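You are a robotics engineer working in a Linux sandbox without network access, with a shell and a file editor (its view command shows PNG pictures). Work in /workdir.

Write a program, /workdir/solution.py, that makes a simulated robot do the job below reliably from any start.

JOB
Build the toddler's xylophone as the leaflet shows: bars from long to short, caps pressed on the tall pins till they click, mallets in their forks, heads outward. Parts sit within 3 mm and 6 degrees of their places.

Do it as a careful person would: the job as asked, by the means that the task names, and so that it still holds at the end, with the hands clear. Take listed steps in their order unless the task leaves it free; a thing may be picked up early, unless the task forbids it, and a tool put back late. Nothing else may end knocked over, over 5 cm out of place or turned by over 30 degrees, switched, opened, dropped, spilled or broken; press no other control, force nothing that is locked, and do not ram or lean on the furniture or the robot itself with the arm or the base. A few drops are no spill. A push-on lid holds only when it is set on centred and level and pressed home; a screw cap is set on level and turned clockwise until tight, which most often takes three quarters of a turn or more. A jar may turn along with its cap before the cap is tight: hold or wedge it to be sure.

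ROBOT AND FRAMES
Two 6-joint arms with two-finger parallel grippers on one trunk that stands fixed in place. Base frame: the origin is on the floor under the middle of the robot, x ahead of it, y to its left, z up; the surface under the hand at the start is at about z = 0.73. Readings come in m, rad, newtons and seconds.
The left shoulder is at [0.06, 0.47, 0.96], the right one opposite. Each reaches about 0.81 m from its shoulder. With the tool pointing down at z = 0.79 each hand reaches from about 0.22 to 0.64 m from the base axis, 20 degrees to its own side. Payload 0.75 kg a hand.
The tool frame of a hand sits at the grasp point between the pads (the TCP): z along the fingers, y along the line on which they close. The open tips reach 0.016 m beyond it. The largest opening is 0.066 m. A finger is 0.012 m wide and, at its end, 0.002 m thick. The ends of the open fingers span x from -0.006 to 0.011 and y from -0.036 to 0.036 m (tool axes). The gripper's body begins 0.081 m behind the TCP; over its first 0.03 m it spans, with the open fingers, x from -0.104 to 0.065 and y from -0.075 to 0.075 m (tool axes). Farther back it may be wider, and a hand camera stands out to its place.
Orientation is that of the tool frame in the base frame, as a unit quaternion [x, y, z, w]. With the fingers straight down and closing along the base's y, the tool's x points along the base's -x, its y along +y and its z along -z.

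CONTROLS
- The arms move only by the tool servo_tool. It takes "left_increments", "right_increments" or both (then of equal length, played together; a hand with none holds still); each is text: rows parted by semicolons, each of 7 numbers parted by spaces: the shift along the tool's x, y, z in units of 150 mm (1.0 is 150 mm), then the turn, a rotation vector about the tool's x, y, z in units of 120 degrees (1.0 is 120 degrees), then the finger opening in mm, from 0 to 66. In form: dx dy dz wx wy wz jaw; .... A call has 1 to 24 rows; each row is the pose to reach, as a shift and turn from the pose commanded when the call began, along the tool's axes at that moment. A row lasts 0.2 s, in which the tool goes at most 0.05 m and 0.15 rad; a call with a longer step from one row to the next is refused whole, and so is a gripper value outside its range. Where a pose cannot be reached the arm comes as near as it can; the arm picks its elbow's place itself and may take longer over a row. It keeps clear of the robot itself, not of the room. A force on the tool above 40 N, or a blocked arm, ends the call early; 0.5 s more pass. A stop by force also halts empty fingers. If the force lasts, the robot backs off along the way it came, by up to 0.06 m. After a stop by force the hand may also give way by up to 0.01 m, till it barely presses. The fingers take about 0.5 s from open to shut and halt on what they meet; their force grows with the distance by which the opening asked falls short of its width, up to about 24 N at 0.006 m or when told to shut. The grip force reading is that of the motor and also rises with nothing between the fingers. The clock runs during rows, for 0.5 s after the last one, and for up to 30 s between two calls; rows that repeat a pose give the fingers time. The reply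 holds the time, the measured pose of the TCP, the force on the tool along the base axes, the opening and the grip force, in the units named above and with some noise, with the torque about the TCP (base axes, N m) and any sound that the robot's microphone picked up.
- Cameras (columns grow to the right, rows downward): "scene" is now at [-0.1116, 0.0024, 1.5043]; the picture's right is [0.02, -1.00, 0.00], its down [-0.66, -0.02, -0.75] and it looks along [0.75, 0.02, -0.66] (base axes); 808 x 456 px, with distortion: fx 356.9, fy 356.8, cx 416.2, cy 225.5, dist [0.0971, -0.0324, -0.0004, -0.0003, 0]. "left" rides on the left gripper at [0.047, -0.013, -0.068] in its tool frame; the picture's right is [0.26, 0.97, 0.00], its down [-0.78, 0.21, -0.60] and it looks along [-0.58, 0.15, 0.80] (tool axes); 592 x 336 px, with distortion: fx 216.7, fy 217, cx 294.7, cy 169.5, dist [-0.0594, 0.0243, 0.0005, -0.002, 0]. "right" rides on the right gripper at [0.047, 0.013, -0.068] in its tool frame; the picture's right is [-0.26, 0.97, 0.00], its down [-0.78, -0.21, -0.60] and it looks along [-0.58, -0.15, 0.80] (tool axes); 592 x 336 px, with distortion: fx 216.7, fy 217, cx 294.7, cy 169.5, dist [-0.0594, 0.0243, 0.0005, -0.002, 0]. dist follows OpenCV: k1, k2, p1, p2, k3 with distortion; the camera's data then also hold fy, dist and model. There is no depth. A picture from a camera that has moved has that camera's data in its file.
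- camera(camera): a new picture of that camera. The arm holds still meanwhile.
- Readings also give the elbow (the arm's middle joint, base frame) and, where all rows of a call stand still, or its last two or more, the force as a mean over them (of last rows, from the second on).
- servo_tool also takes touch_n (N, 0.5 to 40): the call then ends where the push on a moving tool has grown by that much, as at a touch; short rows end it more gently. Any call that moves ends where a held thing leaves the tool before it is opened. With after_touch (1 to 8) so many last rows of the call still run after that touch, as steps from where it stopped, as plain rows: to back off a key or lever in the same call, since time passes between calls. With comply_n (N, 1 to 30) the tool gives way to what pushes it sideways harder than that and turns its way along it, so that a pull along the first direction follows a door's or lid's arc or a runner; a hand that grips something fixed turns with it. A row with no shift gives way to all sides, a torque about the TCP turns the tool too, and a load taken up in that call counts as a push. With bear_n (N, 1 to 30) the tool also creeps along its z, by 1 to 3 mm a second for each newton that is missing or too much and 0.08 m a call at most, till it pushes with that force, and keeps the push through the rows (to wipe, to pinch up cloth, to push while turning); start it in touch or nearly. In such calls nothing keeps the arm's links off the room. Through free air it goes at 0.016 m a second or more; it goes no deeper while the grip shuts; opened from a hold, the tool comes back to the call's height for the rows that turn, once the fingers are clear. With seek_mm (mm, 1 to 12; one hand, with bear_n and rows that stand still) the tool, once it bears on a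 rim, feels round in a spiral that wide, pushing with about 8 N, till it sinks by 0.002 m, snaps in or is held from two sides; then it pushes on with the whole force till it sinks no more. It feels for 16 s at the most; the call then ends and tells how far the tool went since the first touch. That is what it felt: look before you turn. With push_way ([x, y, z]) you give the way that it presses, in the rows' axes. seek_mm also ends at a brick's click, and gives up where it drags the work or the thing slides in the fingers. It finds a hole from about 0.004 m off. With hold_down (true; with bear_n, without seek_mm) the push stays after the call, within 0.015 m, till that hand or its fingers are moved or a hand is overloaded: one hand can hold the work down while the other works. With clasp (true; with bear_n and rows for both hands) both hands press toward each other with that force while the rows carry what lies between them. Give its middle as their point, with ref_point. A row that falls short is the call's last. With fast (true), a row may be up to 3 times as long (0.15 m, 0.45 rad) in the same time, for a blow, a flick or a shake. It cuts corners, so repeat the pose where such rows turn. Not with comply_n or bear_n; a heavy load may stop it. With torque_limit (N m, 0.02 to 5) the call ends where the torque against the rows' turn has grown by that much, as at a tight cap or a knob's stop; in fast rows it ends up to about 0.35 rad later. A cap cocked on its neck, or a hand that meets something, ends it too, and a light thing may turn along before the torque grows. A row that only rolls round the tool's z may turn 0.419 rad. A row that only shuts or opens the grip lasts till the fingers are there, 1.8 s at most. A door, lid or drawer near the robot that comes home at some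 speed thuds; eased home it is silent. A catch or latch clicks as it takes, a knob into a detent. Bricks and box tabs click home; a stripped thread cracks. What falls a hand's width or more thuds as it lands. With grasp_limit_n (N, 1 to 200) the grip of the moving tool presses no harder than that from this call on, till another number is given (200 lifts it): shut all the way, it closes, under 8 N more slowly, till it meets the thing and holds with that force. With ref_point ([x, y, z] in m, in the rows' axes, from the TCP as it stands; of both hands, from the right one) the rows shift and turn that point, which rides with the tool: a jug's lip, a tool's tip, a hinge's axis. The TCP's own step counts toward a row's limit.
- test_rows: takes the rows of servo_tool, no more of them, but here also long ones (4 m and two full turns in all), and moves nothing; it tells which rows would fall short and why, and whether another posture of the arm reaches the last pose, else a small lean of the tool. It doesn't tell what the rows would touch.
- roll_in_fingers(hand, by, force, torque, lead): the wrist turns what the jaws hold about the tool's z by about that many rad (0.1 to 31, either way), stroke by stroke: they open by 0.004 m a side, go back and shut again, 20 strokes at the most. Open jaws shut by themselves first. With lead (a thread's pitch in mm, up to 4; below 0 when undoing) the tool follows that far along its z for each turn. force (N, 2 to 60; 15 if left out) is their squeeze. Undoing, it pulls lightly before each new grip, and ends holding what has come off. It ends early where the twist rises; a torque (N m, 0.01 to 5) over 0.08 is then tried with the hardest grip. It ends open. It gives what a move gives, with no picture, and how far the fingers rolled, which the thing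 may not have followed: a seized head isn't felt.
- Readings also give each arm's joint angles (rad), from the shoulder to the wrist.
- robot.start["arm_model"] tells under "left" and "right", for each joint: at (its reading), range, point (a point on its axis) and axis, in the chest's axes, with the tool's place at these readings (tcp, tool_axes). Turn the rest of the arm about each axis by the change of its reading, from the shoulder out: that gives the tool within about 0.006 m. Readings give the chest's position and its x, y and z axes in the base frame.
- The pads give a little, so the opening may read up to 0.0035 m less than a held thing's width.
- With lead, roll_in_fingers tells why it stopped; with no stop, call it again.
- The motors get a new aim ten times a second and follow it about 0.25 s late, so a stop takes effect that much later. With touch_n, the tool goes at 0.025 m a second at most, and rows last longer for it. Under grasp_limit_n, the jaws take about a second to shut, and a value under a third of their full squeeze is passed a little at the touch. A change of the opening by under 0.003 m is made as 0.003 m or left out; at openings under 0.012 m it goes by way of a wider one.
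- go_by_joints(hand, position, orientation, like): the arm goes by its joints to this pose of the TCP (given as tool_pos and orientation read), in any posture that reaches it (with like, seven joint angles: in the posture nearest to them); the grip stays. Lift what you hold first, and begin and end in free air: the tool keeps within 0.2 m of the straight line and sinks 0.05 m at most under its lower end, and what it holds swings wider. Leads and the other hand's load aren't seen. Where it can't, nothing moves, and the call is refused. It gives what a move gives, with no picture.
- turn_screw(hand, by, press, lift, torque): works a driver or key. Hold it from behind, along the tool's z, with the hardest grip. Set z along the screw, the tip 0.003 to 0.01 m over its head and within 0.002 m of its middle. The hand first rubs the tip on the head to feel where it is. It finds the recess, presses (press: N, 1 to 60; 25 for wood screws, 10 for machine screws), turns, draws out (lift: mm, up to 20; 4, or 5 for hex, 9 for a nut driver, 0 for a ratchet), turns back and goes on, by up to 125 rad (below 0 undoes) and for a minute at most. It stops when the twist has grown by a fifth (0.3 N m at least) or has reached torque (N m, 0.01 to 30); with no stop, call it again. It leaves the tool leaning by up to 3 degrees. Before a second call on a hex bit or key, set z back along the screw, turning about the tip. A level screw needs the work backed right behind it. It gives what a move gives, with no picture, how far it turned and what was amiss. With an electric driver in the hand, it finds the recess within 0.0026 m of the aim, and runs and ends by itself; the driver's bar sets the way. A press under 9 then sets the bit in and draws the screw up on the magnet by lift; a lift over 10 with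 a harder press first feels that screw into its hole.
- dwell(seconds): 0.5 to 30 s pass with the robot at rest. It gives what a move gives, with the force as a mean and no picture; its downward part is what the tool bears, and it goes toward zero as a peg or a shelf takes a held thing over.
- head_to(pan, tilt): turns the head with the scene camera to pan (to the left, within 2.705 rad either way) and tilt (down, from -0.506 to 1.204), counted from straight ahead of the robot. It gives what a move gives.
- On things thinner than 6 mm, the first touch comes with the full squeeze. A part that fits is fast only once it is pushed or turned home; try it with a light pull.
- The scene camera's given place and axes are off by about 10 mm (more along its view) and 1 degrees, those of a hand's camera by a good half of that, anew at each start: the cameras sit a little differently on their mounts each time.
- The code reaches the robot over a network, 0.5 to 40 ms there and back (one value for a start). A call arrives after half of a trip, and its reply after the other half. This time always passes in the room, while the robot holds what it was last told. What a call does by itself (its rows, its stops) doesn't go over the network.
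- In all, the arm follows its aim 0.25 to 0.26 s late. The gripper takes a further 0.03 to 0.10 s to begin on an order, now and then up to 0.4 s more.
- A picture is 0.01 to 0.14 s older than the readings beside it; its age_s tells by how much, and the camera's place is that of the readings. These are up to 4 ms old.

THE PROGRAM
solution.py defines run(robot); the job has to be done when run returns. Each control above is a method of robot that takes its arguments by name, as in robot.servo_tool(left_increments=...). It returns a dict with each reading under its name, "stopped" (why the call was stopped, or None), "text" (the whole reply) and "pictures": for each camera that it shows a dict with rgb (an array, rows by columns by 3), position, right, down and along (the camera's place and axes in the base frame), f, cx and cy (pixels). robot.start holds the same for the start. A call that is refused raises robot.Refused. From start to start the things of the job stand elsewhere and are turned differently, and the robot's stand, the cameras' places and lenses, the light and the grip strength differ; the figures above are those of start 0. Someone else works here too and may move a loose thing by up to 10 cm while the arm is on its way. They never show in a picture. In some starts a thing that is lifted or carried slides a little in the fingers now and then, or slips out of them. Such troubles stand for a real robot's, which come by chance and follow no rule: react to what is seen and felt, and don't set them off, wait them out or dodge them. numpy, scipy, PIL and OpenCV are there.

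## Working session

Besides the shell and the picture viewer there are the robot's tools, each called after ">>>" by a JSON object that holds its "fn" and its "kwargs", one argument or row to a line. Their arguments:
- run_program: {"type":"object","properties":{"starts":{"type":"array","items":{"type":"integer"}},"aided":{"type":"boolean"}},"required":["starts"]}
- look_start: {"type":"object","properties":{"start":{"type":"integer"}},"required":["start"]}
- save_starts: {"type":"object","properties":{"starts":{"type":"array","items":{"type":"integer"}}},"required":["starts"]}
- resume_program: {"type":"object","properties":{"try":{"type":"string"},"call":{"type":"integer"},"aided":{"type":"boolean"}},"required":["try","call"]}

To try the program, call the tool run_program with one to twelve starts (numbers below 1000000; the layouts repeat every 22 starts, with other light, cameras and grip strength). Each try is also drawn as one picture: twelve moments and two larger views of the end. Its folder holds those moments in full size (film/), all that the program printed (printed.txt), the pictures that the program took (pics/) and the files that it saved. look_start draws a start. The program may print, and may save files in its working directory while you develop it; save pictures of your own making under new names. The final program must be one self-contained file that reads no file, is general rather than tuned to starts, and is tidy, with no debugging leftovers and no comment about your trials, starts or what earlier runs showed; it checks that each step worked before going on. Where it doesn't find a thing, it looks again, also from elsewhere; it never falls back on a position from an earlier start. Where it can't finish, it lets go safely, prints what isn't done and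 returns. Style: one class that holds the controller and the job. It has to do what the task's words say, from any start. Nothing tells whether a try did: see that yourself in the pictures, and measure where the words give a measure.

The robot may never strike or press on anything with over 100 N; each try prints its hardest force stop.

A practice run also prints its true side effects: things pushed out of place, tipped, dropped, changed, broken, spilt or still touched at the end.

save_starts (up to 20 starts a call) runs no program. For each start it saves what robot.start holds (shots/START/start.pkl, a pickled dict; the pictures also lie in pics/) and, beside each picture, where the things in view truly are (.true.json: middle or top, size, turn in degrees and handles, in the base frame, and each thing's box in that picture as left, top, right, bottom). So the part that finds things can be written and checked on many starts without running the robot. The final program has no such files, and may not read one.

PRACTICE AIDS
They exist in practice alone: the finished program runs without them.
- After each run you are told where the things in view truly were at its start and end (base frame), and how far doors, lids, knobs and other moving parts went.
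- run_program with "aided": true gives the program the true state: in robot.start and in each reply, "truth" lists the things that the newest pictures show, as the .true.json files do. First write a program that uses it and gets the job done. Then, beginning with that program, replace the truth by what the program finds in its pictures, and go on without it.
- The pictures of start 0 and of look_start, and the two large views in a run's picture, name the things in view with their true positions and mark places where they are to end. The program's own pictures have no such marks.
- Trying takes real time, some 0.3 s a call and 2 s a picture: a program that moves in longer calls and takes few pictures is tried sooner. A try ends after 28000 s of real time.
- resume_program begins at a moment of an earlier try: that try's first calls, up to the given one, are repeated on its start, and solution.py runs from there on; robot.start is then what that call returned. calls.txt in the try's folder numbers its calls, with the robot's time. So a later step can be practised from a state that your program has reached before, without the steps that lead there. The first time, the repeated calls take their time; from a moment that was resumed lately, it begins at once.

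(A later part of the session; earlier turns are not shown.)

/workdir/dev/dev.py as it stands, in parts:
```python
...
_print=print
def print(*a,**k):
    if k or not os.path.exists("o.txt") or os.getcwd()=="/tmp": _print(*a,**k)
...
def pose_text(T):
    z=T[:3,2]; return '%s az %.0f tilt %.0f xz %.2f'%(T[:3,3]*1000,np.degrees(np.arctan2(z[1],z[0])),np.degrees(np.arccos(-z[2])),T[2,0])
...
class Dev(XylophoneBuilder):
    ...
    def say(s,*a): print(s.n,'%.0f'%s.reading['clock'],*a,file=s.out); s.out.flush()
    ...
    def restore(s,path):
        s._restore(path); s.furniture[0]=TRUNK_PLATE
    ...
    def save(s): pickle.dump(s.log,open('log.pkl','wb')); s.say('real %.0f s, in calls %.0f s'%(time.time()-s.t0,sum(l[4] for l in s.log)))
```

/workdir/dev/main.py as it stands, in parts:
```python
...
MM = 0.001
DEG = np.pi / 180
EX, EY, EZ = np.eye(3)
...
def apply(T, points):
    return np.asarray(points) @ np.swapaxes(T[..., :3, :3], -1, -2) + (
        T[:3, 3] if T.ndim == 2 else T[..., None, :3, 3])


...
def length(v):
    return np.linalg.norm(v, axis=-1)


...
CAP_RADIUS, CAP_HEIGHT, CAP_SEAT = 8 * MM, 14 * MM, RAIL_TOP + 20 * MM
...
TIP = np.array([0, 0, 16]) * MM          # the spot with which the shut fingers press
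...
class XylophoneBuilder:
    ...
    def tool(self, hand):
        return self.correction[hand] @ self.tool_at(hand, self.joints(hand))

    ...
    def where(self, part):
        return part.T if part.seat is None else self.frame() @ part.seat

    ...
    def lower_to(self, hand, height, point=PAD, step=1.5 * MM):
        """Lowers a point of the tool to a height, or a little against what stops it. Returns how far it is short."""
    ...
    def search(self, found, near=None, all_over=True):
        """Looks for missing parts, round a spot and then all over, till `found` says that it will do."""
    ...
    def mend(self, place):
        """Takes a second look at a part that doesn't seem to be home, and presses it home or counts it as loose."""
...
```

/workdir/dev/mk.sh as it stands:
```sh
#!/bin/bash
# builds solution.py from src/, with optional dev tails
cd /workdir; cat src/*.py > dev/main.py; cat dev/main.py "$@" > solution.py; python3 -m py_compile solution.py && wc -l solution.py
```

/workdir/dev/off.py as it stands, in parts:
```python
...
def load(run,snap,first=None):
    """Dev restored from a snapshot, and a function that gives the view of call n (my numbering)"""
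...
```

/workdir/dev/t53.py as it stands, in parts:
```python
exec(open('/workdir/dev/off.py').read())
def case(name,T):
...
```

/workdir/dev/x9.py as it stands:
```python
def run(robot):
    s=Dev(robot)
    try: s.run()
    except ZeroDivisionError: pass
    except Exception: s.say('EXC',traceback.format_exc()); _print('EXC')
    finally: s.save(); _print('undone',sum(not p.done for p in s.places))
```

View /workdir/v/held121.png

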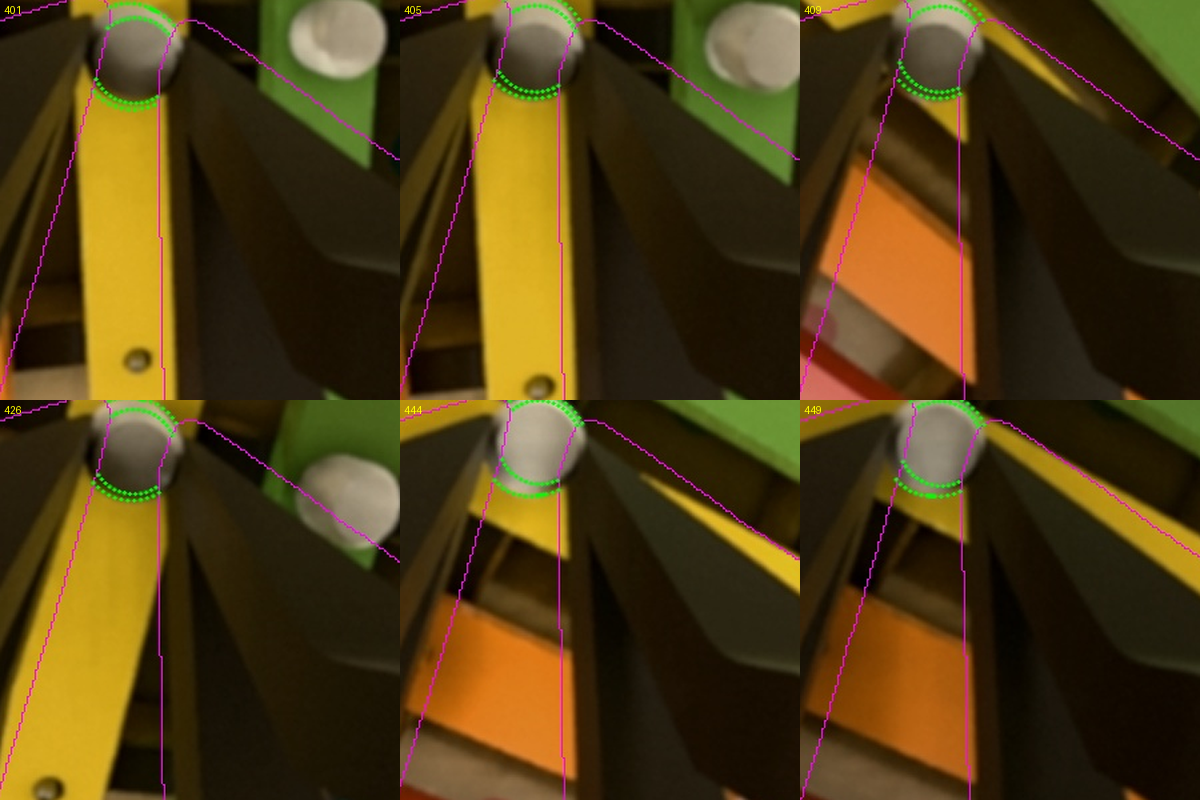

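```bash
cd /workdir; awk '$1>=476 && $1<=682' runs/039_start121/o.txt | grep -v '  frame' | cut -c1-130 | head -90; python3 - <<'E'
import glob,re,numpy as np
np.set_printoptions(suppress=True,precision=2,linewidth=200)
al=[]
for f in sorted(glob.glob('/workdir/runs/0[23][379]_start*/o.txt')):
    if '023' in f or '029' in f: continue
    cap=False; own=[]
    for l in open(f):
        if ' route ' in l: cap=' cap ' in l
        m=re.search(r'^(\d+) .*held d .* (\S+) (\d+)$',l)
        if m and cap: own.append((float(m[2]),int(m[3]),int(m[1])))
    al+=own
    low=[o for o in own if o[0]<0.56]
    if low: print(f.split('/')[3],'median %.2f'%np.median([o[0] for o in own]),low)
print(len(al),np.percentile([o[0] for o in al],[0,1,5,25,50,75,100]))
E
```

```text
476 812   verify cap [0.4 0.5 0.4] 1.00 58
476 812 DONE the yellow bar's cap
476 812 route cap right rest [ 310. -260.   -2.   -0.    0.  105.] cost 2.36 [ 340.  -361.9    6.8] az -156 tilt 40 xz 0.64 lee 0.
479 818   check cap [ 329.3 -366.9   -1.   -20.    88.4   20. ] d [ 0.  -0.2  0. ] 0.88 51
483 825   check cap [ 329.4 -366.8   -1.2  -19.8   88.4   19.8] d [ 0.1  0.2 -0.2] 0.83 48
485 828   gripped w 14.8 short 0.8 [-1.6 -0.  -1.4]
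486 829 route cap right rest [280.   0.  -2.  -0.   0. -75.] cost 1.82 [282.   -7.5  11.9] az 105 tilt 50 xz -0.77 lee 0.38
488 834   held d [-0.4 -0.  -0.1] [-0.2 -0.6  0.3] 1.00 42
492 841 route cap right final cost 0.12 [286.9  -9.1   7.7] az 120 tilt 30 xz 0.50 lee 0.42
494 845   check cap [281.   -0.3  -2.   -0.    0.  -72. ] d [-0.8 -0.1 -0. ] 1.00 58
498 851   check cap [281.   -0.3  -2.1  -0.2   0.1 -72. ] d [ 0.   0.  -0.1] 1.00 58
500 854   gripped w 15.1 short 0.4 [-0.6 -0.  -0.6]
501 855 route cap right final cost 0.06 [568.3 -56.3  62.8] az 61 tilt 30 xz 0.50 lee 0.23
503 858   held d [-0.4 -0.2  0.6] [-0.3 -0.5 -0.2] 0.89 58
507 866   held d [-0.   0.  -0.1] [-0.3  0.6 -0.2] 0.90 61
507 866   lined [ 0.2 -0.1 11. ] 0.7
508 868 entered [ 0.1 -0.   3.7]
510 870 press 12 [3.5, 2.5, 10.7] 2.3297190944016126
511 872 press 18 [2.9, 4.2, 15.8] 6.116295043953057
512 873 press 24 [6.4, 5.6, 21.5] 6.354731456421694
513 874 press 30 [9.7, 7.6, 26.9] 6.90003922207591
517 878   verify cap [0.4 0.1 1.4] 1.00 58
520 885   verify cap [0.1 0.1 1.2] 1.00 58
530 901 press 18 [1.3, 1.4, 19.5] 2.125962598349851
531 902 press 26 [7.4, 6.2, 27.6] 2.3549063680622373
532 903 press 32 [7.0, 5.8, 31.3] 2.489476183265227
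533 905 press 37 [7.4, 5.0, 32.5] 2.5577350922115354
538 914   verify cap [0.2 0.1 0.9] 1.00 58
548 930 press 18 [3.6, 2.6, 20.8] 2.1756808211808725
549 931 press 26 [4.6, 2.4, 27.8] 2.480425111956952
550 932 press 32 [5.9, 4.3, 31.4] 2.7540945651239044
551 934 press 37 [9.5, 6.1, 33.7] 2.8170843551283826
556 943   verify cap [0.1 0.1 1. ] 1.00 58
566 959 press 18 [1.2, 1.5, 21.0] 2.2133333875040684
567 960 press 26 [4.0, 3.0, 26.0] 2.362250745013478
568 961 press 32 [4.9, 3.9, 29.2] 2.509414788621503
569 963 press 37 [9.0, 5.7, 34.7] 2.5934060579115985
574 972   verify cap [0.4 0.1 1. ] 1.00 58
586 992 press 18 [-0.7, 0.2, 19.4] 2.2267620196971953
587 994 press 26 [3.8, 3.0, 28.2] 2.6255052217203922
588 995 press 32 [5.3, 3.5, 31.4] 2.6292044743641414
589 996 press 37 [6.3, 4.5, 34.2] 2.7085614872917887
594 1005   verify cap [0.2 0.2 1. ] 1.00 58
604 1021 press 18 [1.3, 2.0, 21.0] 2.116494866499341
605 1022 press 26 [3.6, 2.7, 25.6] 2.23039732178501
606 1024 press 32 [6.8, 4.7, 29.4] 2.3983511090876206
607 1025 press 37 [7.6, 5.2, 33.2] 2.5781667003607485
612 1034   verify cap [0. 0. 1.] 1.00 58
622 1050 press 18 [4.2, 3.5, 19.6] 2.2095357941122327
623 1052 press 26 [2.3, 1.8, 25.6] 2.397794312869392
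624 1053 press 32 [5.0, 3.2, 29.8] 2.460314131980751
625 1054 press 37 [4.6, 4.0, 33.0] 2.673040696925449
630 1064   verify cap [0.2 0.1 1. ] 1.00 58
640 1080 press 18 [-0.9, 0.2, 21.5] 2.245307180109485
641 1081 press 26 [4.4, 4.0, 26.4] 2.344062858647453
642 1082 press 32 [5.3, 4.2, 30.6] 2.551353969164713
643 1084 press 37 [11.4, 8.2, 32.1] 2.702004331575955
648 1093   verify cap [0.3 0.2 1.2] 1.00 58
658 1110 press 18 [0.8, 0.9, 19.4] 2.0640969146964867
659 1111 press 26 [6.1, 4.8, 25.9] 2.1840513120243292
660 1112 press 32 [6.3, 5.3, 29.7] 2.3210715581812593
661 1114 press 37 [8.4, 6.4, 33.8] 2.3511775158753663
666 1123   verify cap [0.2 0.3 1. ] 1.00 58
676 1139 press 18 [4.9, 4.1, 17.8] 2.6497900001533905
677 1140 KEY heard snap
677 1140 press 26 [5.6, 3.6, 27.4] 3.0648065832124676
682 1150   verify cap [0.1 0.1 0.7] 1.00 58
682 1150 DONE the blue bar's cap
682 1150 route cap left final cost 0.06 [430.9 345.5  17.5] az -75 tilt 25 xz 0.42 lee 0.27
039_start121 median 0.78 [(0.48, 27, 405), (0.45, 25, 409), (0.51, 28, 413), (0.5, 28, 419), (0.47, 27, 426), (0.55, 31, 449), (0.44, 24, 698), (0.45, 25, 708), (0.46, 26, 711)]
1050 [0.44 0.6  0.7  0.81 0.89 0.97 1.  ]
```

```bash
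cd /workdir; awk '$1>=517 && $1<=556' runs/039_start121/o.txt | cut -c1-130; python3 - <<'E'
from PIL import Image, ImageDraw
import glob,pickle,numpy as np
np.set_printoptions(suppress=True,precision=1,linewidth=200)
L=pickle.load(open('/workdir/runs/039_start121/log.pkl','rb'))
for n in list(range(523,535))+list(range(669,680)):
    c,k,r,cmd,t=L[n-1]
    if c!='camera': print(n,c,[x for x in k if 'incr' in x],np.array(r['right_tool_pos'])*1000,np.round(r['right_orientation'],3).tolist(),r['right_contact_force'],r['right_torque'])
    else: print(n,c)
print(sorted(glob.glob('/workdir/runs/039_start121/d/[56]*_frame.jpg'))[:60])
E
```

```text
517 878   frame 517 0.86 267 [505.   19.    0.7] corr [-0.   0.  -0.4] sd [0.1 0.  0. ]
517 878   verify cap [0.4 0.1 1.4] 1.00 58
520 885   frame 520 0.90 398 [505.3  18.8   0.6] corr [-0.2  0.2 -0. ] sd [0.  0.1 0.1]
520 885   verify cap [0.1 0.1 1.2] 1.00 58
523 891   frame 523 0.87 242 [505.1  18.8   0.6] corr [ 0.2 -0.1 -0.1] sd [0.1 0.1 0.1]
525 894   frame 525 0.86 210 [505.1  18.8   0.6] corr [-0.   0.  -0.2] sd [0.1 0.1 0.1]
530 901 press 18 [1.3, 1.4, 19.5] 2.125962598349851
531 902 press 26 [7.4, 6.2, 27.6] 2.3549063680622373
532 903 press 32 [7.0, 5.8, 31.3] 2.489476183265227
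533 905 press 37 [7.4, 5.0, 32.5] 2.5577350922115354
538 914   frame 538 0.90 376 [505.1  18.7   0.6] corr [-0.   0.  -0.1] sd [0.  0.1 0.1]
538 914   verify cap [0.2 0.1 0.9] 1.00 58
541 920   frame 541 0.87 246 [505.1  18.7   0.6] corr [ 0.  -0.  -0.1] sd [0.1 0.1 0.1]
543 923   frame 543 0.86 209 [505.   18.6   0.6] corr [ 0.1  0.1 -0.1] sd [0.1 0.1 0.1]
548 930 press 18 [3.6, 2.6, 20.8] 2.1756808211808725
549 931 press 26 [4.6, 2.4, 27.8] 2.480425111956952
550 932 press 32 [5.9, 4.3, 31.4] 2.7540945651239044
551 934 press 37 [9.5, 6.1, 33.7] 2.8170843551283826
556 943   frame 556 0.90 369 [505.1  18.5   0.6] corr [-0.   0.  -0.1] sd [0.  0.1 0.1]
556 943   verify cap [0.1 0.1 1. ] 1.00 58
523 camera
524 servo_tool ['right_increments'] [573.5 -48.4 822.7] [0.822, 0.501, 0.247, -0.11] [1.8, 1.1, 1.5] [-0.04, 0.06, -0.01]
525 camera
526 servo_tool ['right_increments'] [573.  -48.5 821.3] [0.823, 0.501, 0.244, -0.112] [-0.9, -0.4, 1.0] [-0.02, 0.03, 0.02]
527 servo_tool ['right_increments'] [573.2 -48.7 816.3] [0.824, 0.499, 0.245, -0.111] [2.2, 0.8, 2.3] [-0.03, 0.02, -0.02]
528 servo_tool ['right_increments'] [573.3 -48.7 816.2] [0.824, 0.499, 0.246, -0.112] [-2.5, -1.6, 3.9] [-0.03, -0.01, -0.02]
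529 servo_tool ['right_increments'] [573.3 -48.7 816.1] [0.824, 0.499, 0.245, -0.112] [-2.6, -1.0, 3.6] [-0.04, 0.02, 0.01]
530 servo_tool ['right_increments'] [573.6 -50.2 813.9] [0.825, 0.498, 0.243, -0.114] [1.3, 1.4, 19.5] [0.16, -0.06, -0.01]
531 servo_tool ['right_increments'] [573.6 -50.3 813.6] [0.825, 0.496, 0.243, -0.116] [7.4, 6.2, 27.6] [0.14, -0.01, 0.02]
532 servo_tool ['right_increments'] [573.7 -50.4 813.3] [0.826, 0.494, 0.243, -0.12] [7.0, 5.8, 31.3] [0.23, 0.01, 0.03]
533 servo_tool ['right_increments'] [573.7 -50.6 813.1] [0.827, 0.492, 0.243, -0.124] [7.4, 5.0, 32.5] [0.3, -0.2, -0.07]
534 servo_tool ['right_increments'] [574.2 -49.9 815.3] [0.827, 0.491, 0.245, -0.125] [-2.7, -1.1, 6.1] [0.04, 0.03, -0.02]
669 camera
670 servo_tool ['right_increments'] [572.1 -49.8 820.8] [0.822, 0.502, 0.246, -0.11] [1.1, 0.8, 0.9] [-0.05, 0.05, 0.01]
671 camera
672 servo_tool ['right_increments'] [572.6 -49.1 822.9] [0.822, 0.501, 0.247, -0.111] [0.5, 0.3, 1.2] [-0.04, -0.03, -0.03]
673 servo_tool ['right_increments'] [572.8 -49.7 816.2] [0.824, 0.498, 0.245, -0.111] [-0.4, -0.9, 2.6] [-0.02, 0.06, 0.03]
674 servo_tool ['right_increments'] [573.  -49.6 816.1] [0.824, 0.498, 0.246, -0.112] [-1.1, -0.4, 3.2] [-0.04, 0.01, -0.02]
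675 servo_tool ['right_increments'] [573.3 -49.3 816.1] [0.824, 0.497, 0.247, -0.112] [-0.7, -0.8, 2.5] [-0.06, 0.06, 0.0]
676 servo_tool ['right_increments'] [573.3 -49.9 813.3] [0.824, 0.497, 0.247, -0.116] [4.9, 4.1, 17.8] [0.08, 0.04, 0.0]
677 servo_tool ['right_increments'] [573.4 -49.9 812.8] [0.824, 0.496, 0.247, -0.118] [5.6, 3.6, 27.4] [0.14, 0.04, 0.03]
678 servo_tool ['right_increments'] [574.  -49.4 814.1] [0.824, 0.494, 0.25, -0.119] [-1.8, -0.1, 5.4] [0.03, 0.06, 0.0]
679 servo_tool ['right_increments'] [572.3 -51.9 841.6] [0.828, 0.494, 0.24, -0.117] [0.4, 0.0, -2.0] [0.0, -0.06, 0.01]
['/workdir/runs/039_start121/d/503_frame.jpg', '/workdir/runs/039_start121/d/507_frame.jpg', '/workdir/runs/039_start121/d/517_frame.jpg', '/workdir/runs/039_start121/d/520_frame.jpg', '/workdir/runs/039_start121/d/523_frame.jpg', '/workdir/runs/039_start121/d/525_frame.jpg', '/workdir/runs/039_start121/d/538_frame.jpg', '/workdir/runs/039_start121/d/541_frame.jpg', '/workdir/runs/039_start121/d/543_frame.jpg', '/workdir/runs/039_start121/d/556_frame.jpg', '/workdir/runs/039_start121/d/559_frame.jpg', '/workdir/runs/039_start121/d/561_frame.jpg', '/workdir/runs/039_start121/d/574_frame.jpg', '/workdir/runs/039_start121/d/577_frame.jpg', '/workdir/runs/039_start121/d/579_frame.jpg', '/workdir/runs/039_start121/d/594_frame.jpg', '/workdir/runs/039_start121/d/597_frame.jpg', '/workdir/runs/039_start121/d/599_frame.jpg', '/workdir/runs/039_start121/d/612_frame.jpg', '/workdir/runs/039_start121/d/615_frame.jpg', '/workdir/runs/039_start121/d/617_frame.jpg', '/workdir/runs/039_start121/d/630_frame.jpg', '/workdir/runs/039_start121/d/633_frame.jpg', '/workdir/runs/039_start121/d/635_frame.jpg', '/workdir/runs/039_start121/d/648_frame.jpg', '/workdir/runs/039_start121/d/651_frame.jpg',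 '/workdir/runs/039_start121/d/653_frame.jpg', '/workdir/runs/039_start121/d/666_frame.jpg', '/workdir/runs/039_start121/d/669_frame.jpg', '/workdir/runs/039_start121/d/671_frame.jpg', '/workdir/runs/039_start121/d/682_frame.jpg', '/workdir/runs/039_start121/d/695_frame.jpg']
```

```bash
cd /workdir; python3 - <<'E'
from PIL import Image, ImageDraw
fs=['520','525','538','543','666','671']
S=Image.new('RGB',(1260,840))
for i,n in enumerate(fs):
    im=Image.open(f'/workdir/runs/039_start121/d/{n}_frame.jpg'); w,h=im.size
    box=(430,130,730,430) if i%2 else (400,50,900,550)
    im=im.crop(box).resize((420,420),Image.LANCZOS); ImageDraw.Draw(im).text((4,4),n,fill=(255,255,0)); S.paste(im,(420*(i//2),420*(i%2)))
S.save('/workdir/v/press121.png')
E
python3 - <<'E'
import glob,re,numpy as np
np.set_printoptions(suppress=True,precision=1,linewidth=200)
# per start: force at the snaps, number of press sequences per cap
for f in sorted(glob.glob('/workdir/runs/0[23][379]_start*/o.txt')):
    if '023' in f or '029' in f: continue
    snap=False; F=[]; seqs=[]; k=0; prev=99
    for l in open(f):
        if 'heard snap' in l: snap=True
        m=re.search(r'press (\d+) \[(.*?)\]',l)
        if m:
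            if int(m[1])<=prev and not (int(m[1])==18 and prev==12): k+=1
            prev=int(m[1])
            if snap: F.append(float(m[2].split(',')[2])); snap=False
        elif 'verify' in l: prev=99
        if "DONE" in l and 'cap' in l: seqs.append(k); k=0; snap=False
    print(f.split('/')[3],''.join(map(str,seqs)),np.round(F).astype(int))
E
```

```text
027_start81 11111111 [16 17 23 13 17 19 24 22]
027_start82 11111111 [16 16 21 20 14 11 20 20]
027_start83 11111111 [13 23 17 18 21 18 16 16]
027_start84 11111111 [16 18  8 19 20 18 17 21]
027_start85 11111111 [18 19 16 16 18 11 16 16]
027_start86 11111111 [19 16 14 17 12 22 18 14]
027_start87 11111111 [16 16 21 22 16 17 17 17]
027_start88 11111111 [16 17 16 22 16 18 21 21]
027_start89 11111111 [19 17 15 18 16 19 20 21]
027_start90 11111111 [17 19 16 17 16 12 15 19]
027_start91 11111111 [16 15 23 16 20 14 18 16]
027_start92 11211111 [15 17 20 20 16 17 16 19]
033_start100 11111212 [19 16 13 17 15 20 21 26]
033_start101 11111111 [24 16 12 21 11 18 16 16]
033_start102 11212111 [17 15 23 14 20 16 17 20]
033_start103 11111111 [21 17 16 16 19 17 20 19]
033_start104  []
033_start93 11131121 [20 16 16 21 16 17 19 16]
033_start94 11111111 [20 19 21 17 18 18 19 18]
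033_start95 11111111 [19 20 24 17 23 17 21 22]
033_start96 11111111 [17 16 21 18 15 18 22 15]
033_start97 11111111 [20 19 22 17 22 18 22 17]
033_start98 11111111 [16 13 16 15 23 19 19 22]
033_start99 11111111 [17 19 17 10 16  9 16 18]
037_start105 11111211 [19 16 16 17 19 25 16 15]
037_start106 11121111 [16 10 13 24 10 16 13 16]
037_start107 11111111 [18 14 17 20 26 18 11 21]
037_start108 11111111 [22 17 16 20 18 18 18 18]
037_start109 11111111 [16 18 16 18 17 17 16 13]
037_start110 11111111 [17 18 18 19 18 17 20 10]
037_start111 11111111 [19 16 17 22 17 20 16 23]
037_start112 11111111 [19 13 17 17 18 18 16 18]
037_start113 11111111 [16 17 19 20 18 24 16 15]
037_start114 11111111 [19 19 15 17 20 22 18 19]
037_start115 11111111 [16 16 22 18 17 18 20 17]
037_start116 31111111 [22 15 21 19 17 21 20 22]
039_start119 11111111 [16 16 17 18 17 19 17 17]
039_start121 112102221 [17 15 20 27 27 20 19 16]
039_start125 11111111 [17 17 18 20 14 18 20 19]
039_start129 11111111 [17 17 16 11 24 20 21 24]
039_start131 11111211 [17 20 18 20 18 21 18 21]
039_start133 21211111 [19 17 19 18 15 21 21 19]
039_start137 11111111 [18 22 16 17 18 19 18 12]
039_start138 21122121 [22 13 16 23 22 18 20 16]
039_start141 11111211 [17 19 16 15 23 23 26 18 12]
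039_start143 11111111 [15 17 15 20 20 23 18 22]
039_start147 11111111 [14 15 21 17 20 16 27 22]
039_start151 11111111 [12 10 16 19 17 18 15 23]
```

View /workdir/v/press121.png

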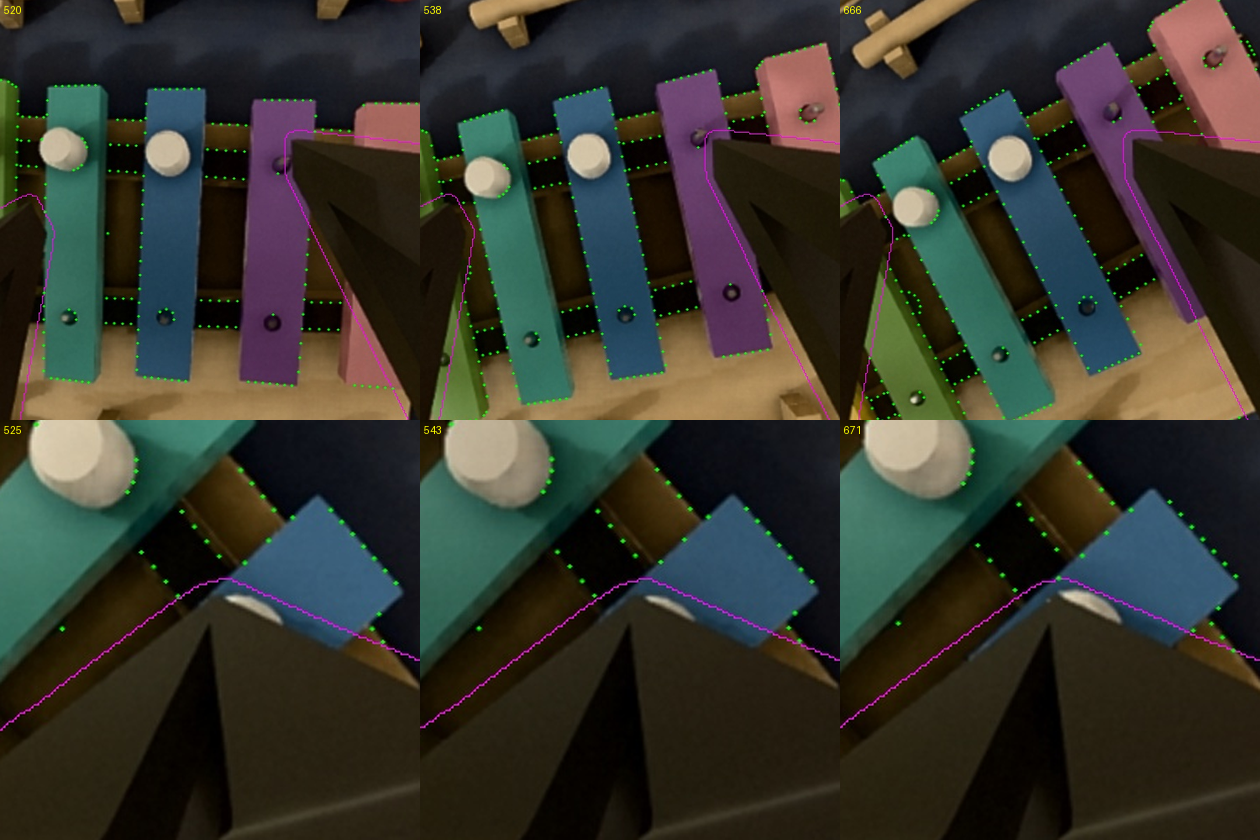

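```bash
cd /workdir; cat dev/x12.py dev/snap.py; ls runs/039_start121/s; grep -n 'def press_home' -A16 src/g_job.py
```

```text
class Res(Dev):
    def draw_frame(s,h): s.say('DRAW',h); super().draw_frame(h); s.say('DRAWN',s.state[30:]*[1e3,1e3,57.3])
def run(robot):
    s=Res(robot)
    try:
        s.restore(SNAP); s.fails=0; s.most=1
        for place in s.places:
            if not place.done: s.fill(place)
            if STOP and place.name==STOP: break
        s.review()
        for h in HANDS: s.park(h)
    except ZeroDivisionError: pass
    except Exception: s.say('EXC',traceback.format_exc()); _print('EXC')
    finally: s.save(); _print('undone',sum(not p.done for p in s.places))
STOP=None
SNAP='/workdir/runs/033_start104/s/setback_80.pkl'; STOP='the orange bar'
fill_108.pkl
fill_128.pkl
fill_154.pkl
fill_191.pkl
fill_220.pkl
fill_261.pkl
fill_284.pkl
fill_330.pkl
fill_359.pkl
fill_387.pkl
fill_39.pkl
fill_476.pkl
fill_682.pkl
fill_760.pkl
fill_815.pkl
fill_857.pkl
fill_890.pkl
fill_911.pkl
setback_406.pkl
setback_410.pkl
setback_427.pkl
setback_63.pkl
setback_699.pkl
setback_709.pkl
setback_712.pkl
setback_78.pkl
setback_88.pkl
318:    def press_home(self, place):
319-        """Presses a cap that sits on its pin with the shut fingertips."""
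320-        part, best = place.part, {}
321-        for hand in HANDS:
322-            costs, tools = self.holds(hand, part, self.where(part), part.grips, True, self.surroundings(part))
323-            best[hand] = costs.min(), tools[costs.argmin()][:3, :3]
324-        hand = min(HANDS, key=lambda hand: best[hand][0])
325-        on_top = inv(self.frame()) @ pose(best[hand][1], apply(self.where(part), CAP_HEIGHT / 2 * EZ)) @ shift(*-TIP)
326-        self.jaw[hand] = 0
327-        self.hover_over_frame(hand, shift(z=8 * MM) @ on_top, TIP)
328-        self.lower_to(hand, apply(on_top, TIP)[2] + MM, TIP)
329-        self.press(hand, place, (18, 26, 32, 37))
330-        self.rise(hand, 0.035)
331-
332-    def verify(self, view, place):
333-        """Looks if a part sits in its place. Returns its pose as the view shows it, or None."""
334-        part, T = place.part, self.where(place.part)
```

```bash
cd /workdir; python3 - <<'E'
import sys; sys.path.insert(0,'/workdir/dev'); from sub import *
sub('G','''        self.lower_to(hand, apply(on_top, TIP)[2] + MM, TIP)
        self.press(hand, place, (18, 26, 32, 37))
''','''        self.lower_to(hand, apply(on_top, TIP)[2] + MM, TIP)
        self.mishaps.append(self.tool(hand))
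        self.press(hand, place, (18, 26, 32, 37))
''')
E
cat > dev/x14.py <<'E'
class Res(Dev):
    def press(s,h,place,f):
        T=s.tool(h); s.say('PRESS',h,pose_text(T),'tip-top',(apply(T,TIP)-apply(s.where(place.part),CAP_HEIGHT/2*EZ))*1000); super().press(h,place,f)
        T=s.tool(h); s.say('AFTER',(apply(T,TIP)-apply(s.where(place.part),CAP_HEIGHT/2*EZ))*1000)
def run(robot):
    s=Res(robot)
    try:
        s.restore('/workdir/runs/039_start121/s/fill_476.pkl'); s.n=517
        L=pickle.load(open('/workdir/runs/039_start121/log.pkl','rb')); s.command=L[516][3]; s.jaw['right']=25*MM; s.state[30:]=[.505,.019,.7*DEG]
        place=next(p for p in s.places if not p.done); part=min((p for p in s.parts if p.kind=='cap' and p.T is not None),key=lambda p:length(p.T[:2,3]-[.329,-.367]))
        part.T,part.seat,place.part=None,place.seat,part; s.mishaps=[]
        for k in range(6):
            s.mend(place)
            if place.done: break
        s.say('END',place.done)
    except Exception: s.say('EXC',traceback.format_exc()); _print('EXC')
    finally: s.save()
E
dev/mk.sh dev/dev.py dev/x14.py
```

```text
2275 solution.py
```

>>> {"fn": "resume_program", "kwargs": {
  "try": "039_start121",
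  "call": 517
}}

```text
start 121: the program ran to its end; ended at 935 s after 36 calls; force stops 0; side effects: none; picture: runs/040_start121/film.png
truly, at the start (base frame, m): xylophone frame middle [0.521, 0.015, 0.766], turned -90.0 degrees; red tone bar middle [0.595, -0.276, 0.744], turned -88.0 degrees; orange tone bar middle [0.595, 0.25, 0.744], turned -93.0 degrees; yellow tone bar middle [0.563, 0.448, 0.744], turned -90.0 degrees; green tone bar middle [0.593, -0.44, 0.744], turned -89.0 degrees; teal tone bar middle [0.595, -0.22, 0.744], turned -88.0 degrees; blue tone bar middle [0.595, 0.362, 0.744], turned -93.0 degrees; purple tone bar middle [0.451, -0.383, 0.744], turned 45.0 degrees; pink tone bar middle [0.595, 0.306, 0.744], turned -91.0 degrees; xylophone mallet middle [0.676, 0.112, 0.755], turned 90.0 degrees; xylophone mallet middle [0.676, -0.083, 0.755], turned -90.0 degrees; pin cap middle [0.444, 0.334, 0.746], turned 162.0 degrees; pin cap middle [0.338, -0.369, 0.738], turned 114.0 degrees; pin cap middle [0.471, 0.403, 0.746], turned 7.0 degrees; pin cap middle [0.562, -0.392, 0.746], turned -19.0 degrees; pin cap middle [0.468, 0.285, 0.746], turned 81.0 degrees
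truly, at the end (base frame, m): xylophone frame middle [0.519, 0.016, 0.766], turned -89.0 degrees; red tone bar middle [0.545, 0.17, 0.778], turned -90.0 degrees; orange tone bar middle [0.547, 0.125, 0.778], turned -89.0 degrees; yellow tone bar middle [0.547, 0.081, 0.778], turned 91.0 degrees; green tone bar middle [0.546, 0.038, 0.778], turned 90.0 degrees; teal tone bar middle [0.547, -0.007, 0.778], turned -89.0 degrees; blue tone bar middle [0.549, -0.05, 0.778], turned -90.0 degrees; purple tone bar middle [0.548, -0.095, 0.778], turned -90.0 degrees; pink tone bar middle [0.549, -0.138, 0.778], turned -90.0 degrees; xylophone mallet middle [0.675, 0.112, 0.755], turned 90.0 degrees; xylophone mallet middle [0.675, -0.083, 0.755], turned -90.0 degrees; pin cap middle [0.444, 0.334, 0.746], turned 162.0 degrees; pin cap middle [0.582, -0.049, 0.792], turned 50.0 degrees; pin cap middle [0.471, 0.403, 0.746], turned 7.0 degrees; pin cap middle [0.562, -0.392, 0.746], turned -19.0 degrees; pin cap middle [0.586, 0.083, 0.792], turned -146.0 degrees
```

```bash
cd /workdir; grep -v '  frame' runs/040_start121/o.txt | cut -c1-150
```

```text
520 885   verify cap [0.1 0.  1. ] 1.00 58
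531 904 PRESS right [570.4 -52.7  75.8] az 60 tilt 30 xz 0.51 tip-top [1.2 0.5 2.1]
532 905 press 18 [1.2, 0.9, 19.7] 2.1299371428386698
533 907 press 26 [2.3, 2.6, 26.5] 2.3339030044089992
534 908 press 32 [4.2, 3.4, 29.5] 2.6765616601054227
535 909 press 37 [5.5, 4.6, 33.4] 2.866259344307967
536 911 AFTER [ 1.2 -0.8  1.9]
540 919   verify cap [0.2 0.2 1. ] 1.00 58
548 929 PRESS right [565.8 -49.3  75. ] az 16 tilt 35 xz 0.58 tip-top [ 1.1 -0.3  2.1]
549 930 KEY heard snap
549 930 press 18 [2.0, 2.8, 20.5] 2.391856753479013
550 932 AFTER [ 1.3 -0.1  0.8]
553 935   verify cap [0.2 0.1 0.8] 1.00 58
553 935 END True
553 935 real 78 s, in calls 76 s
```

```bash
cd /workdir; python3 - <<'E'
import glob,re,numpy as np
from PIL import Image, ImageDraw
out=[]
for f in sorted(glob.glob('/workdir/runs/0[23]*_start*/o.txt')):
    if int(f.split('/')[3][:3])<24: continue
    cap=False
    for l in open(f):
        if ' route ' in l: cap=' cap ' in l
        m=re.search(r'^(\d+) .*held d .* (\S+) (\d+)$',l)
        if m and cap and float(m[2])<0.6 and '039_start121' not in f: out.append((f[:-6],int(m[1]),float(m[2]),int(m[3])))
print(len(out))
out=out[:24]
S=Image.new('RGB',(6*220,4*220))
for i,(d,n,s,c) in enumerate(out):
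    try: im=Image.open(f'{d}/d/{n:03d}_held.jpg')
    except Exception: continue
    im=im.crop((490,170,710,390)); ImageDraw.Draw(im).text((4,4),f'{d[14:]} {n} {s} {c}',fill=(255,255,0)); S.paste(im,(220*(i%6),220*(i//6)))
S.save('/workdir/v/lowheld.png')
E
```

```text
4
```

View /workdir/v/lowheld.png

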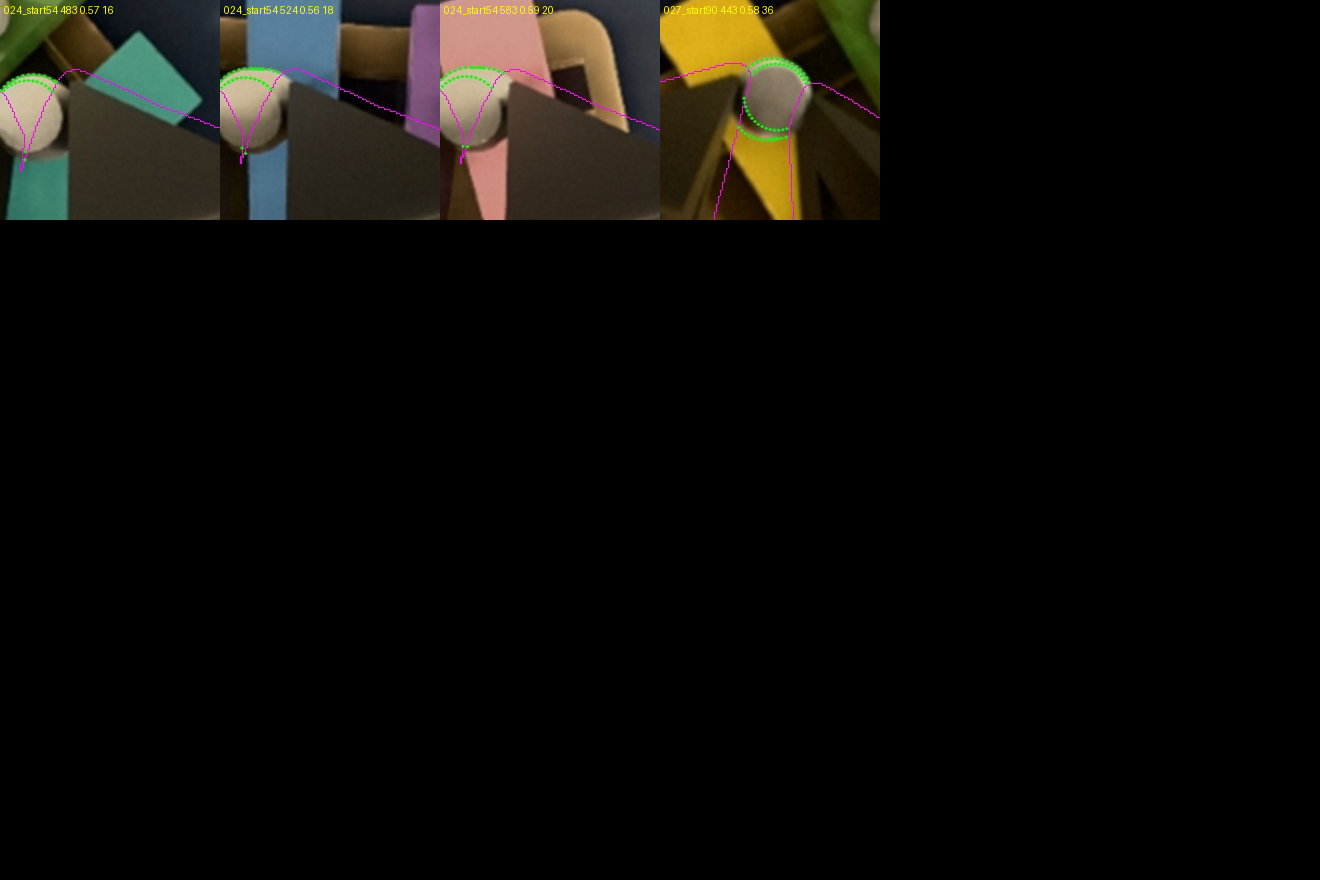

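```bash
cd /workdir; python3 - <<'E'
import glob,re,numpy as np
rows=[]
for f in sorted(glob.glob('/workdir/runs/0[23]*_start*/o.txt')):
    if int(f.split('/')[3][:3])<24: continue
    cap=False; own={'left':[],'right':[]}
    for l in open(f):
        if ' route ' in l: cap=' cap ' in l; h='left' if ' left ' in l else 'right'
        m=re.search(r'^(\d+) .*held d .* (\S+) (\d+)$',l)
        if m and cap: own[h].append((float(m[2]),int(m[3])))
    for h,o in own.items():
        if len(o)>3: o=np.array(o); rows.append((np.median(o[:,1]),o[:,1].min(),np.median(o[:,0]),np.median(o[:,1]/o[:,0]),f.split('/')[3],h))
print(len(rows))
for r in sorted(rows)[:14]: print('median count %.0f min %.0f share %.2f total %.0f'%r[:4],r[4:])
E
grep -n 'def cover_fingers' -A6 src/d_control.py; grep -n 'def inspect' -A12 src/g_job.py
```

```text
160
median count 21 min 16 share 0.64 total 30 ('024_start54', 'right')
median count 23 min 20 share 0.91 total 23 ('037_start114', 'right')
median count 23 min 22 share 1.00 total 23 ('037_start110', 'right')
median count 24 min 14 share 0.77 total 32 ('026_start72', 'right')
median count 24 min 18 share 0.90 total 27 ('039_start143', 'left')
median count 24 min 21 share 1.00 total 24 ('039_start129', 'left')
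median count 24 min 22 share 1.00 total 26 ('024_start46', 'right')
median count 25 min 21 share 0.96 total 26 ('033_start98', 'left')
median count 25 min 24 share 1.00 total 25 ('037_start109', 'right')
median count 26 min 22 share 0.82 total 32 ('037_start114', 'left')
median count 26 min 23 share 1.00 total 26 ('033_start100', 'left')
median count 26 min 24 share 1.00 total 26 ('039_start125', 'right')
median count 27 min 19 share 0.85 total 27 ('037_start116', 'right')
median count 27 min 22 share 1.00 total 27 ('037_start115', 'left')
297:    def cover_fingers(self, view):
298-        view.free[:] = 1
299-        for piece in finger_pieces(view.jaw):
300-            hide(view, apply(inv(self.camera_mount(view.hand)), piece))
301-
302-    def find_mount(self, views):
303-        """Measures where a camera sits on its hand from the outline of the open fingers."""
199:    def inspect(self, hand, over_frame=True):
200-        """Measures how the part sits in the fingers, and where the hand is over the frame."""
201-        self.check_grip(hand)
202-        part, view = self.held[hand], self.look(hand)
203-        own = SimpleNamespace(**{**vars(view), "T": self.camera_mount(hand)})
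204-        fit = self.fit_in_hand(own, part)
205-        self.note("held", own, part, fit)
206-        if fit.share < 0.5 or fit.count < 15:
207-            if over_frame:
208-                raise Setback(f"the {part.name} can't be made out in the fingers")
209-            return
210-        before, part.in_hand = part.in_hand, fit.T
211-        if part.kind == "cap" and cap_upset(own, fit.T):
```

```bash
cd /workdir; python3 - <<'E'
import sys; sys.path.insert(0,'/workdir/dev'); from sub import *
sub('G','''        if fit.share < 0.5 or fit.count < 15:
''','''        # Little of a cap shows between the fingers, and its bevel may be too faint to be seen.
        share, count = (0.4, 9) if part.kind == "cap" else (0.5, 15)
        if fit.share < share or fit.count < count:
''')
E
dev/mk.sh dev/dev.py dev/x9.py; awk '$1>=105 && $1<=160' runs/039_start151/o.txt | grep -v '  frame' | cut -c1-170; echo; awk '$1>=570 && $1<=646' runs/039_start125/o.txt | grep -v '  frame' | cut -c1-120
```

```text
2266 solution.py
106 187   check orange bar [588.3 251.4   5.9  -0.2  -0.  177.2] d [ 0.5 -0.1 -0. ] 1.00 138
108 190   gripped w 22.7 short 0.2 [-2.1  0.  -0.9]
109 191 route orange bar left final cost 0.05 [538.  125.9  52.3] az 0 tilt 20 xz 0.34 lee 0.35
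109 194 SETBACK a move was cut short: stopped in row 8 (left hand): the held thing left the tool; the commanded pose is now the measured one
122 213 found orange bar [529.8 147.2  44.2  -2.5 -47.9 172.3] 0.98 85
122 213 route orange bar left final cost 0.78 [533.4 141.8  53.1] az 34 tilt 46 xz 0.51 lee 0.23
124 219   check orange bar [528.9 147.3  44.9  -0.5 -46.9 172.9] d [-0.9  0.1  0.7] 0.96 149
129 227   check orange bar [529.  147.   44.9  -0.6 -46.7 172.9] d [ 0.1 -0.2 -0. ] 0.96 149
131 230   gripped w 10.3 short -3.0 [-0.4 -0.   0.9]
133 233 SETBACK the orange bar isn't in the grip
138 240 found orange bar [528.  143.4  39.6   0.1  10.9 179.3] 0.97 159
140 244   check orange bar [527.9 143.9  39.7  -0.2   7.2 179.5] d [-0.1  0.5  0.1] 0.99 163
140 244 SHOVE orange bar left [527.9 143.9  39.7  -0.2   7.2 179.5] [616.1 149.1  52.8] az -60 tilt 25 xz 0.42 way [-51.    0.3  -0. ] end [492.9 144.1  40.9   0.    0.  
142 252   check orange bar None
142 252 SETBACK the orange bar isn't as it was
146 260 found orange bar [528.2 144.4  38.9  -0.2   1.1 179.6] 0.97 99
148 265   check orange bar [528.1 144.4  39.6  -0.3   1.  179.6] d [-0.  -0.   0.7] 1.00 136
148 265 SHOVE orange bar left [528.1 144.4  39.6  -0.3   1.  179.6] [623.1 145.5  52. ] az -15 tilt 25 xz 0.42 way [-61.    0.4  -0. ] end [493.1 144.6  40.    0.    0.  
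150 270   check orange bar None
150 270 SETBACK the orange bar isn't as it was
153 274 found orange bar [528.3 144.5  38.2  -0.7   3.  179.5] 0.98 100
155 278   check orange bar [528.6 144.8  41.1   3.3   3.  179.1] d [0.4 0.3 2.8] 0.94 104
155 278 SHOVE orange bar left [528.6 144.8  41.1   3.3   3.  179.1] [492.  150.4  62.6] az -135 tilt 25 xz 0.42 way [-30.   0.   0.] end [498.6 144.8  42.    0.    0.  17
157 286   check orange bar [528.6 144.1  39.9  -0.4   1.9 179.6] d [-0.  -0.7 -1.1] 0.96 64

572 959   held d [ 0.  0. -0.] [-0.   0.1 -0. ] 1.00 25
572 959   lined [-0.6  0.1 12. ] 0.2
573 961 entered [ 0.1 -0.1  2.9]
575 963 press 12 [0.7, 1.6, 13.4] 1.7656519090627696
576 964 KEY heard snap
576 964 press 18 [-1.4, -0.1, 18.4] 2.52959360424275
580 969   verify cap [0.2 0.3 1.3] 1.00 58
580 969 DONE the purple bar's cap
580 969 route cap left final cost 1.21 [349.  303.   11.9] az -132 tilt 40 xz -0.64 lee 0.41
583 974   check cap [345.1 298.3  -1.  -36.3  84.6  36.3] d [-0.2 -0.5 -0. ] 1.00 58
587 981   check cap [344.7 298.2  -1.4 -36.8  84.2  36.9] d [-0.3 -0.2 -0.4] 1.00 58
589 984   gripped w 14.4 short 0.2 [1.  0.  0.3]
590 986 route cap left final cost 0.36 [592.5 183.3  59.1] az -60 tilt 50 xz 0.77 lee 0.29
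593 993   held d [ 0.1 -0.5  0. ] [ 0.1 -2.2  0.3] 0.94 50
595 995   held d [-0.   0.   0.1] [-0.   0.1 -0. ] 0.94 50
595 995   lined [-0.6  0.2 10.7] 0.2
596 997 entered [-0.  -0.1  6.7]
598 999   held d [ 0.  -0.  -0.1] [-0.  -0.2 -0. ] 0.94 49
601 1004   held d [-0.  -0.   0.1] [-0.   0.1 -0. ] 0.94 50
601 1004   lined [-0.5 -0.2 12.1] 0.1
602 1006 entered [ 0.9 -0.4  7. ]
604 1007   held d [ 0.3 -0.1 -1.1] [-0.1  1.3 -0.3] 1.00 25
610 1019   held d [-0.  -0.   0.1] [0.  0.1 0.1] 1.00 25
610 1019   lined [ 0.4  0.6 11.4] 0.3
615 1029   held d [ 0.  0. -0.] [ 0. -0.  0.] 1.00 25
615 1029   lined [ 0.1  0.2 11.5] 0.2
616 1031 entered [ 1.1 -0.3  7.6]
618 1033   held d [ 0.2 -0.  -0.6] [-0.  -0.4 -0. ] 1.00 25
625 1047   held d [0. 0. 0.] [0. 0. 0.] 1.00 25
625 1047   lined [ 0.  -0.3 10.4] 0.2
626 1049 entered [ 1.2 -0.7  8.7]
626 1049 SETBACK the cap doesn't find its pin
627 1050 route cap left final cost 1.59 [596.4 184.5  57.4] az -90 tilt 51 xz 0.78 lee 0.19
629 1052   held d [ 0.3 -0.3 -0.6] [-0.1 -1.5 -0.2] 0.73 37
634 1062   held d [ 0.   0.1 -0.1] [0.  0.2 0. ] 0.72 36
634 1062   lined [-0.8  0.5 10. ] 0.4
637 1066   held d [0. 0. 0.] [-0.  -0.4 -0.1] 0.73 37
637 1066   lined [ 0.3  0.4 10.9] 0.5
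638 1068 entered [0.7 1.  4.2]
642 1072 KEY heard snap
642 1072 press 12 [-9.9, 6.6, 19.6] 1.6757611276675202
646 1076   verify cap [0.2 0.4 0.9] 1.00 58
646 1076 DONE the red bar's cap
646 1076 route cap right rest [ 420.  -340.     8.    46.7   80.9  -46.7] cost 4.39 [ 607.4 -473.8   13.4] az 75 tilt 45
```

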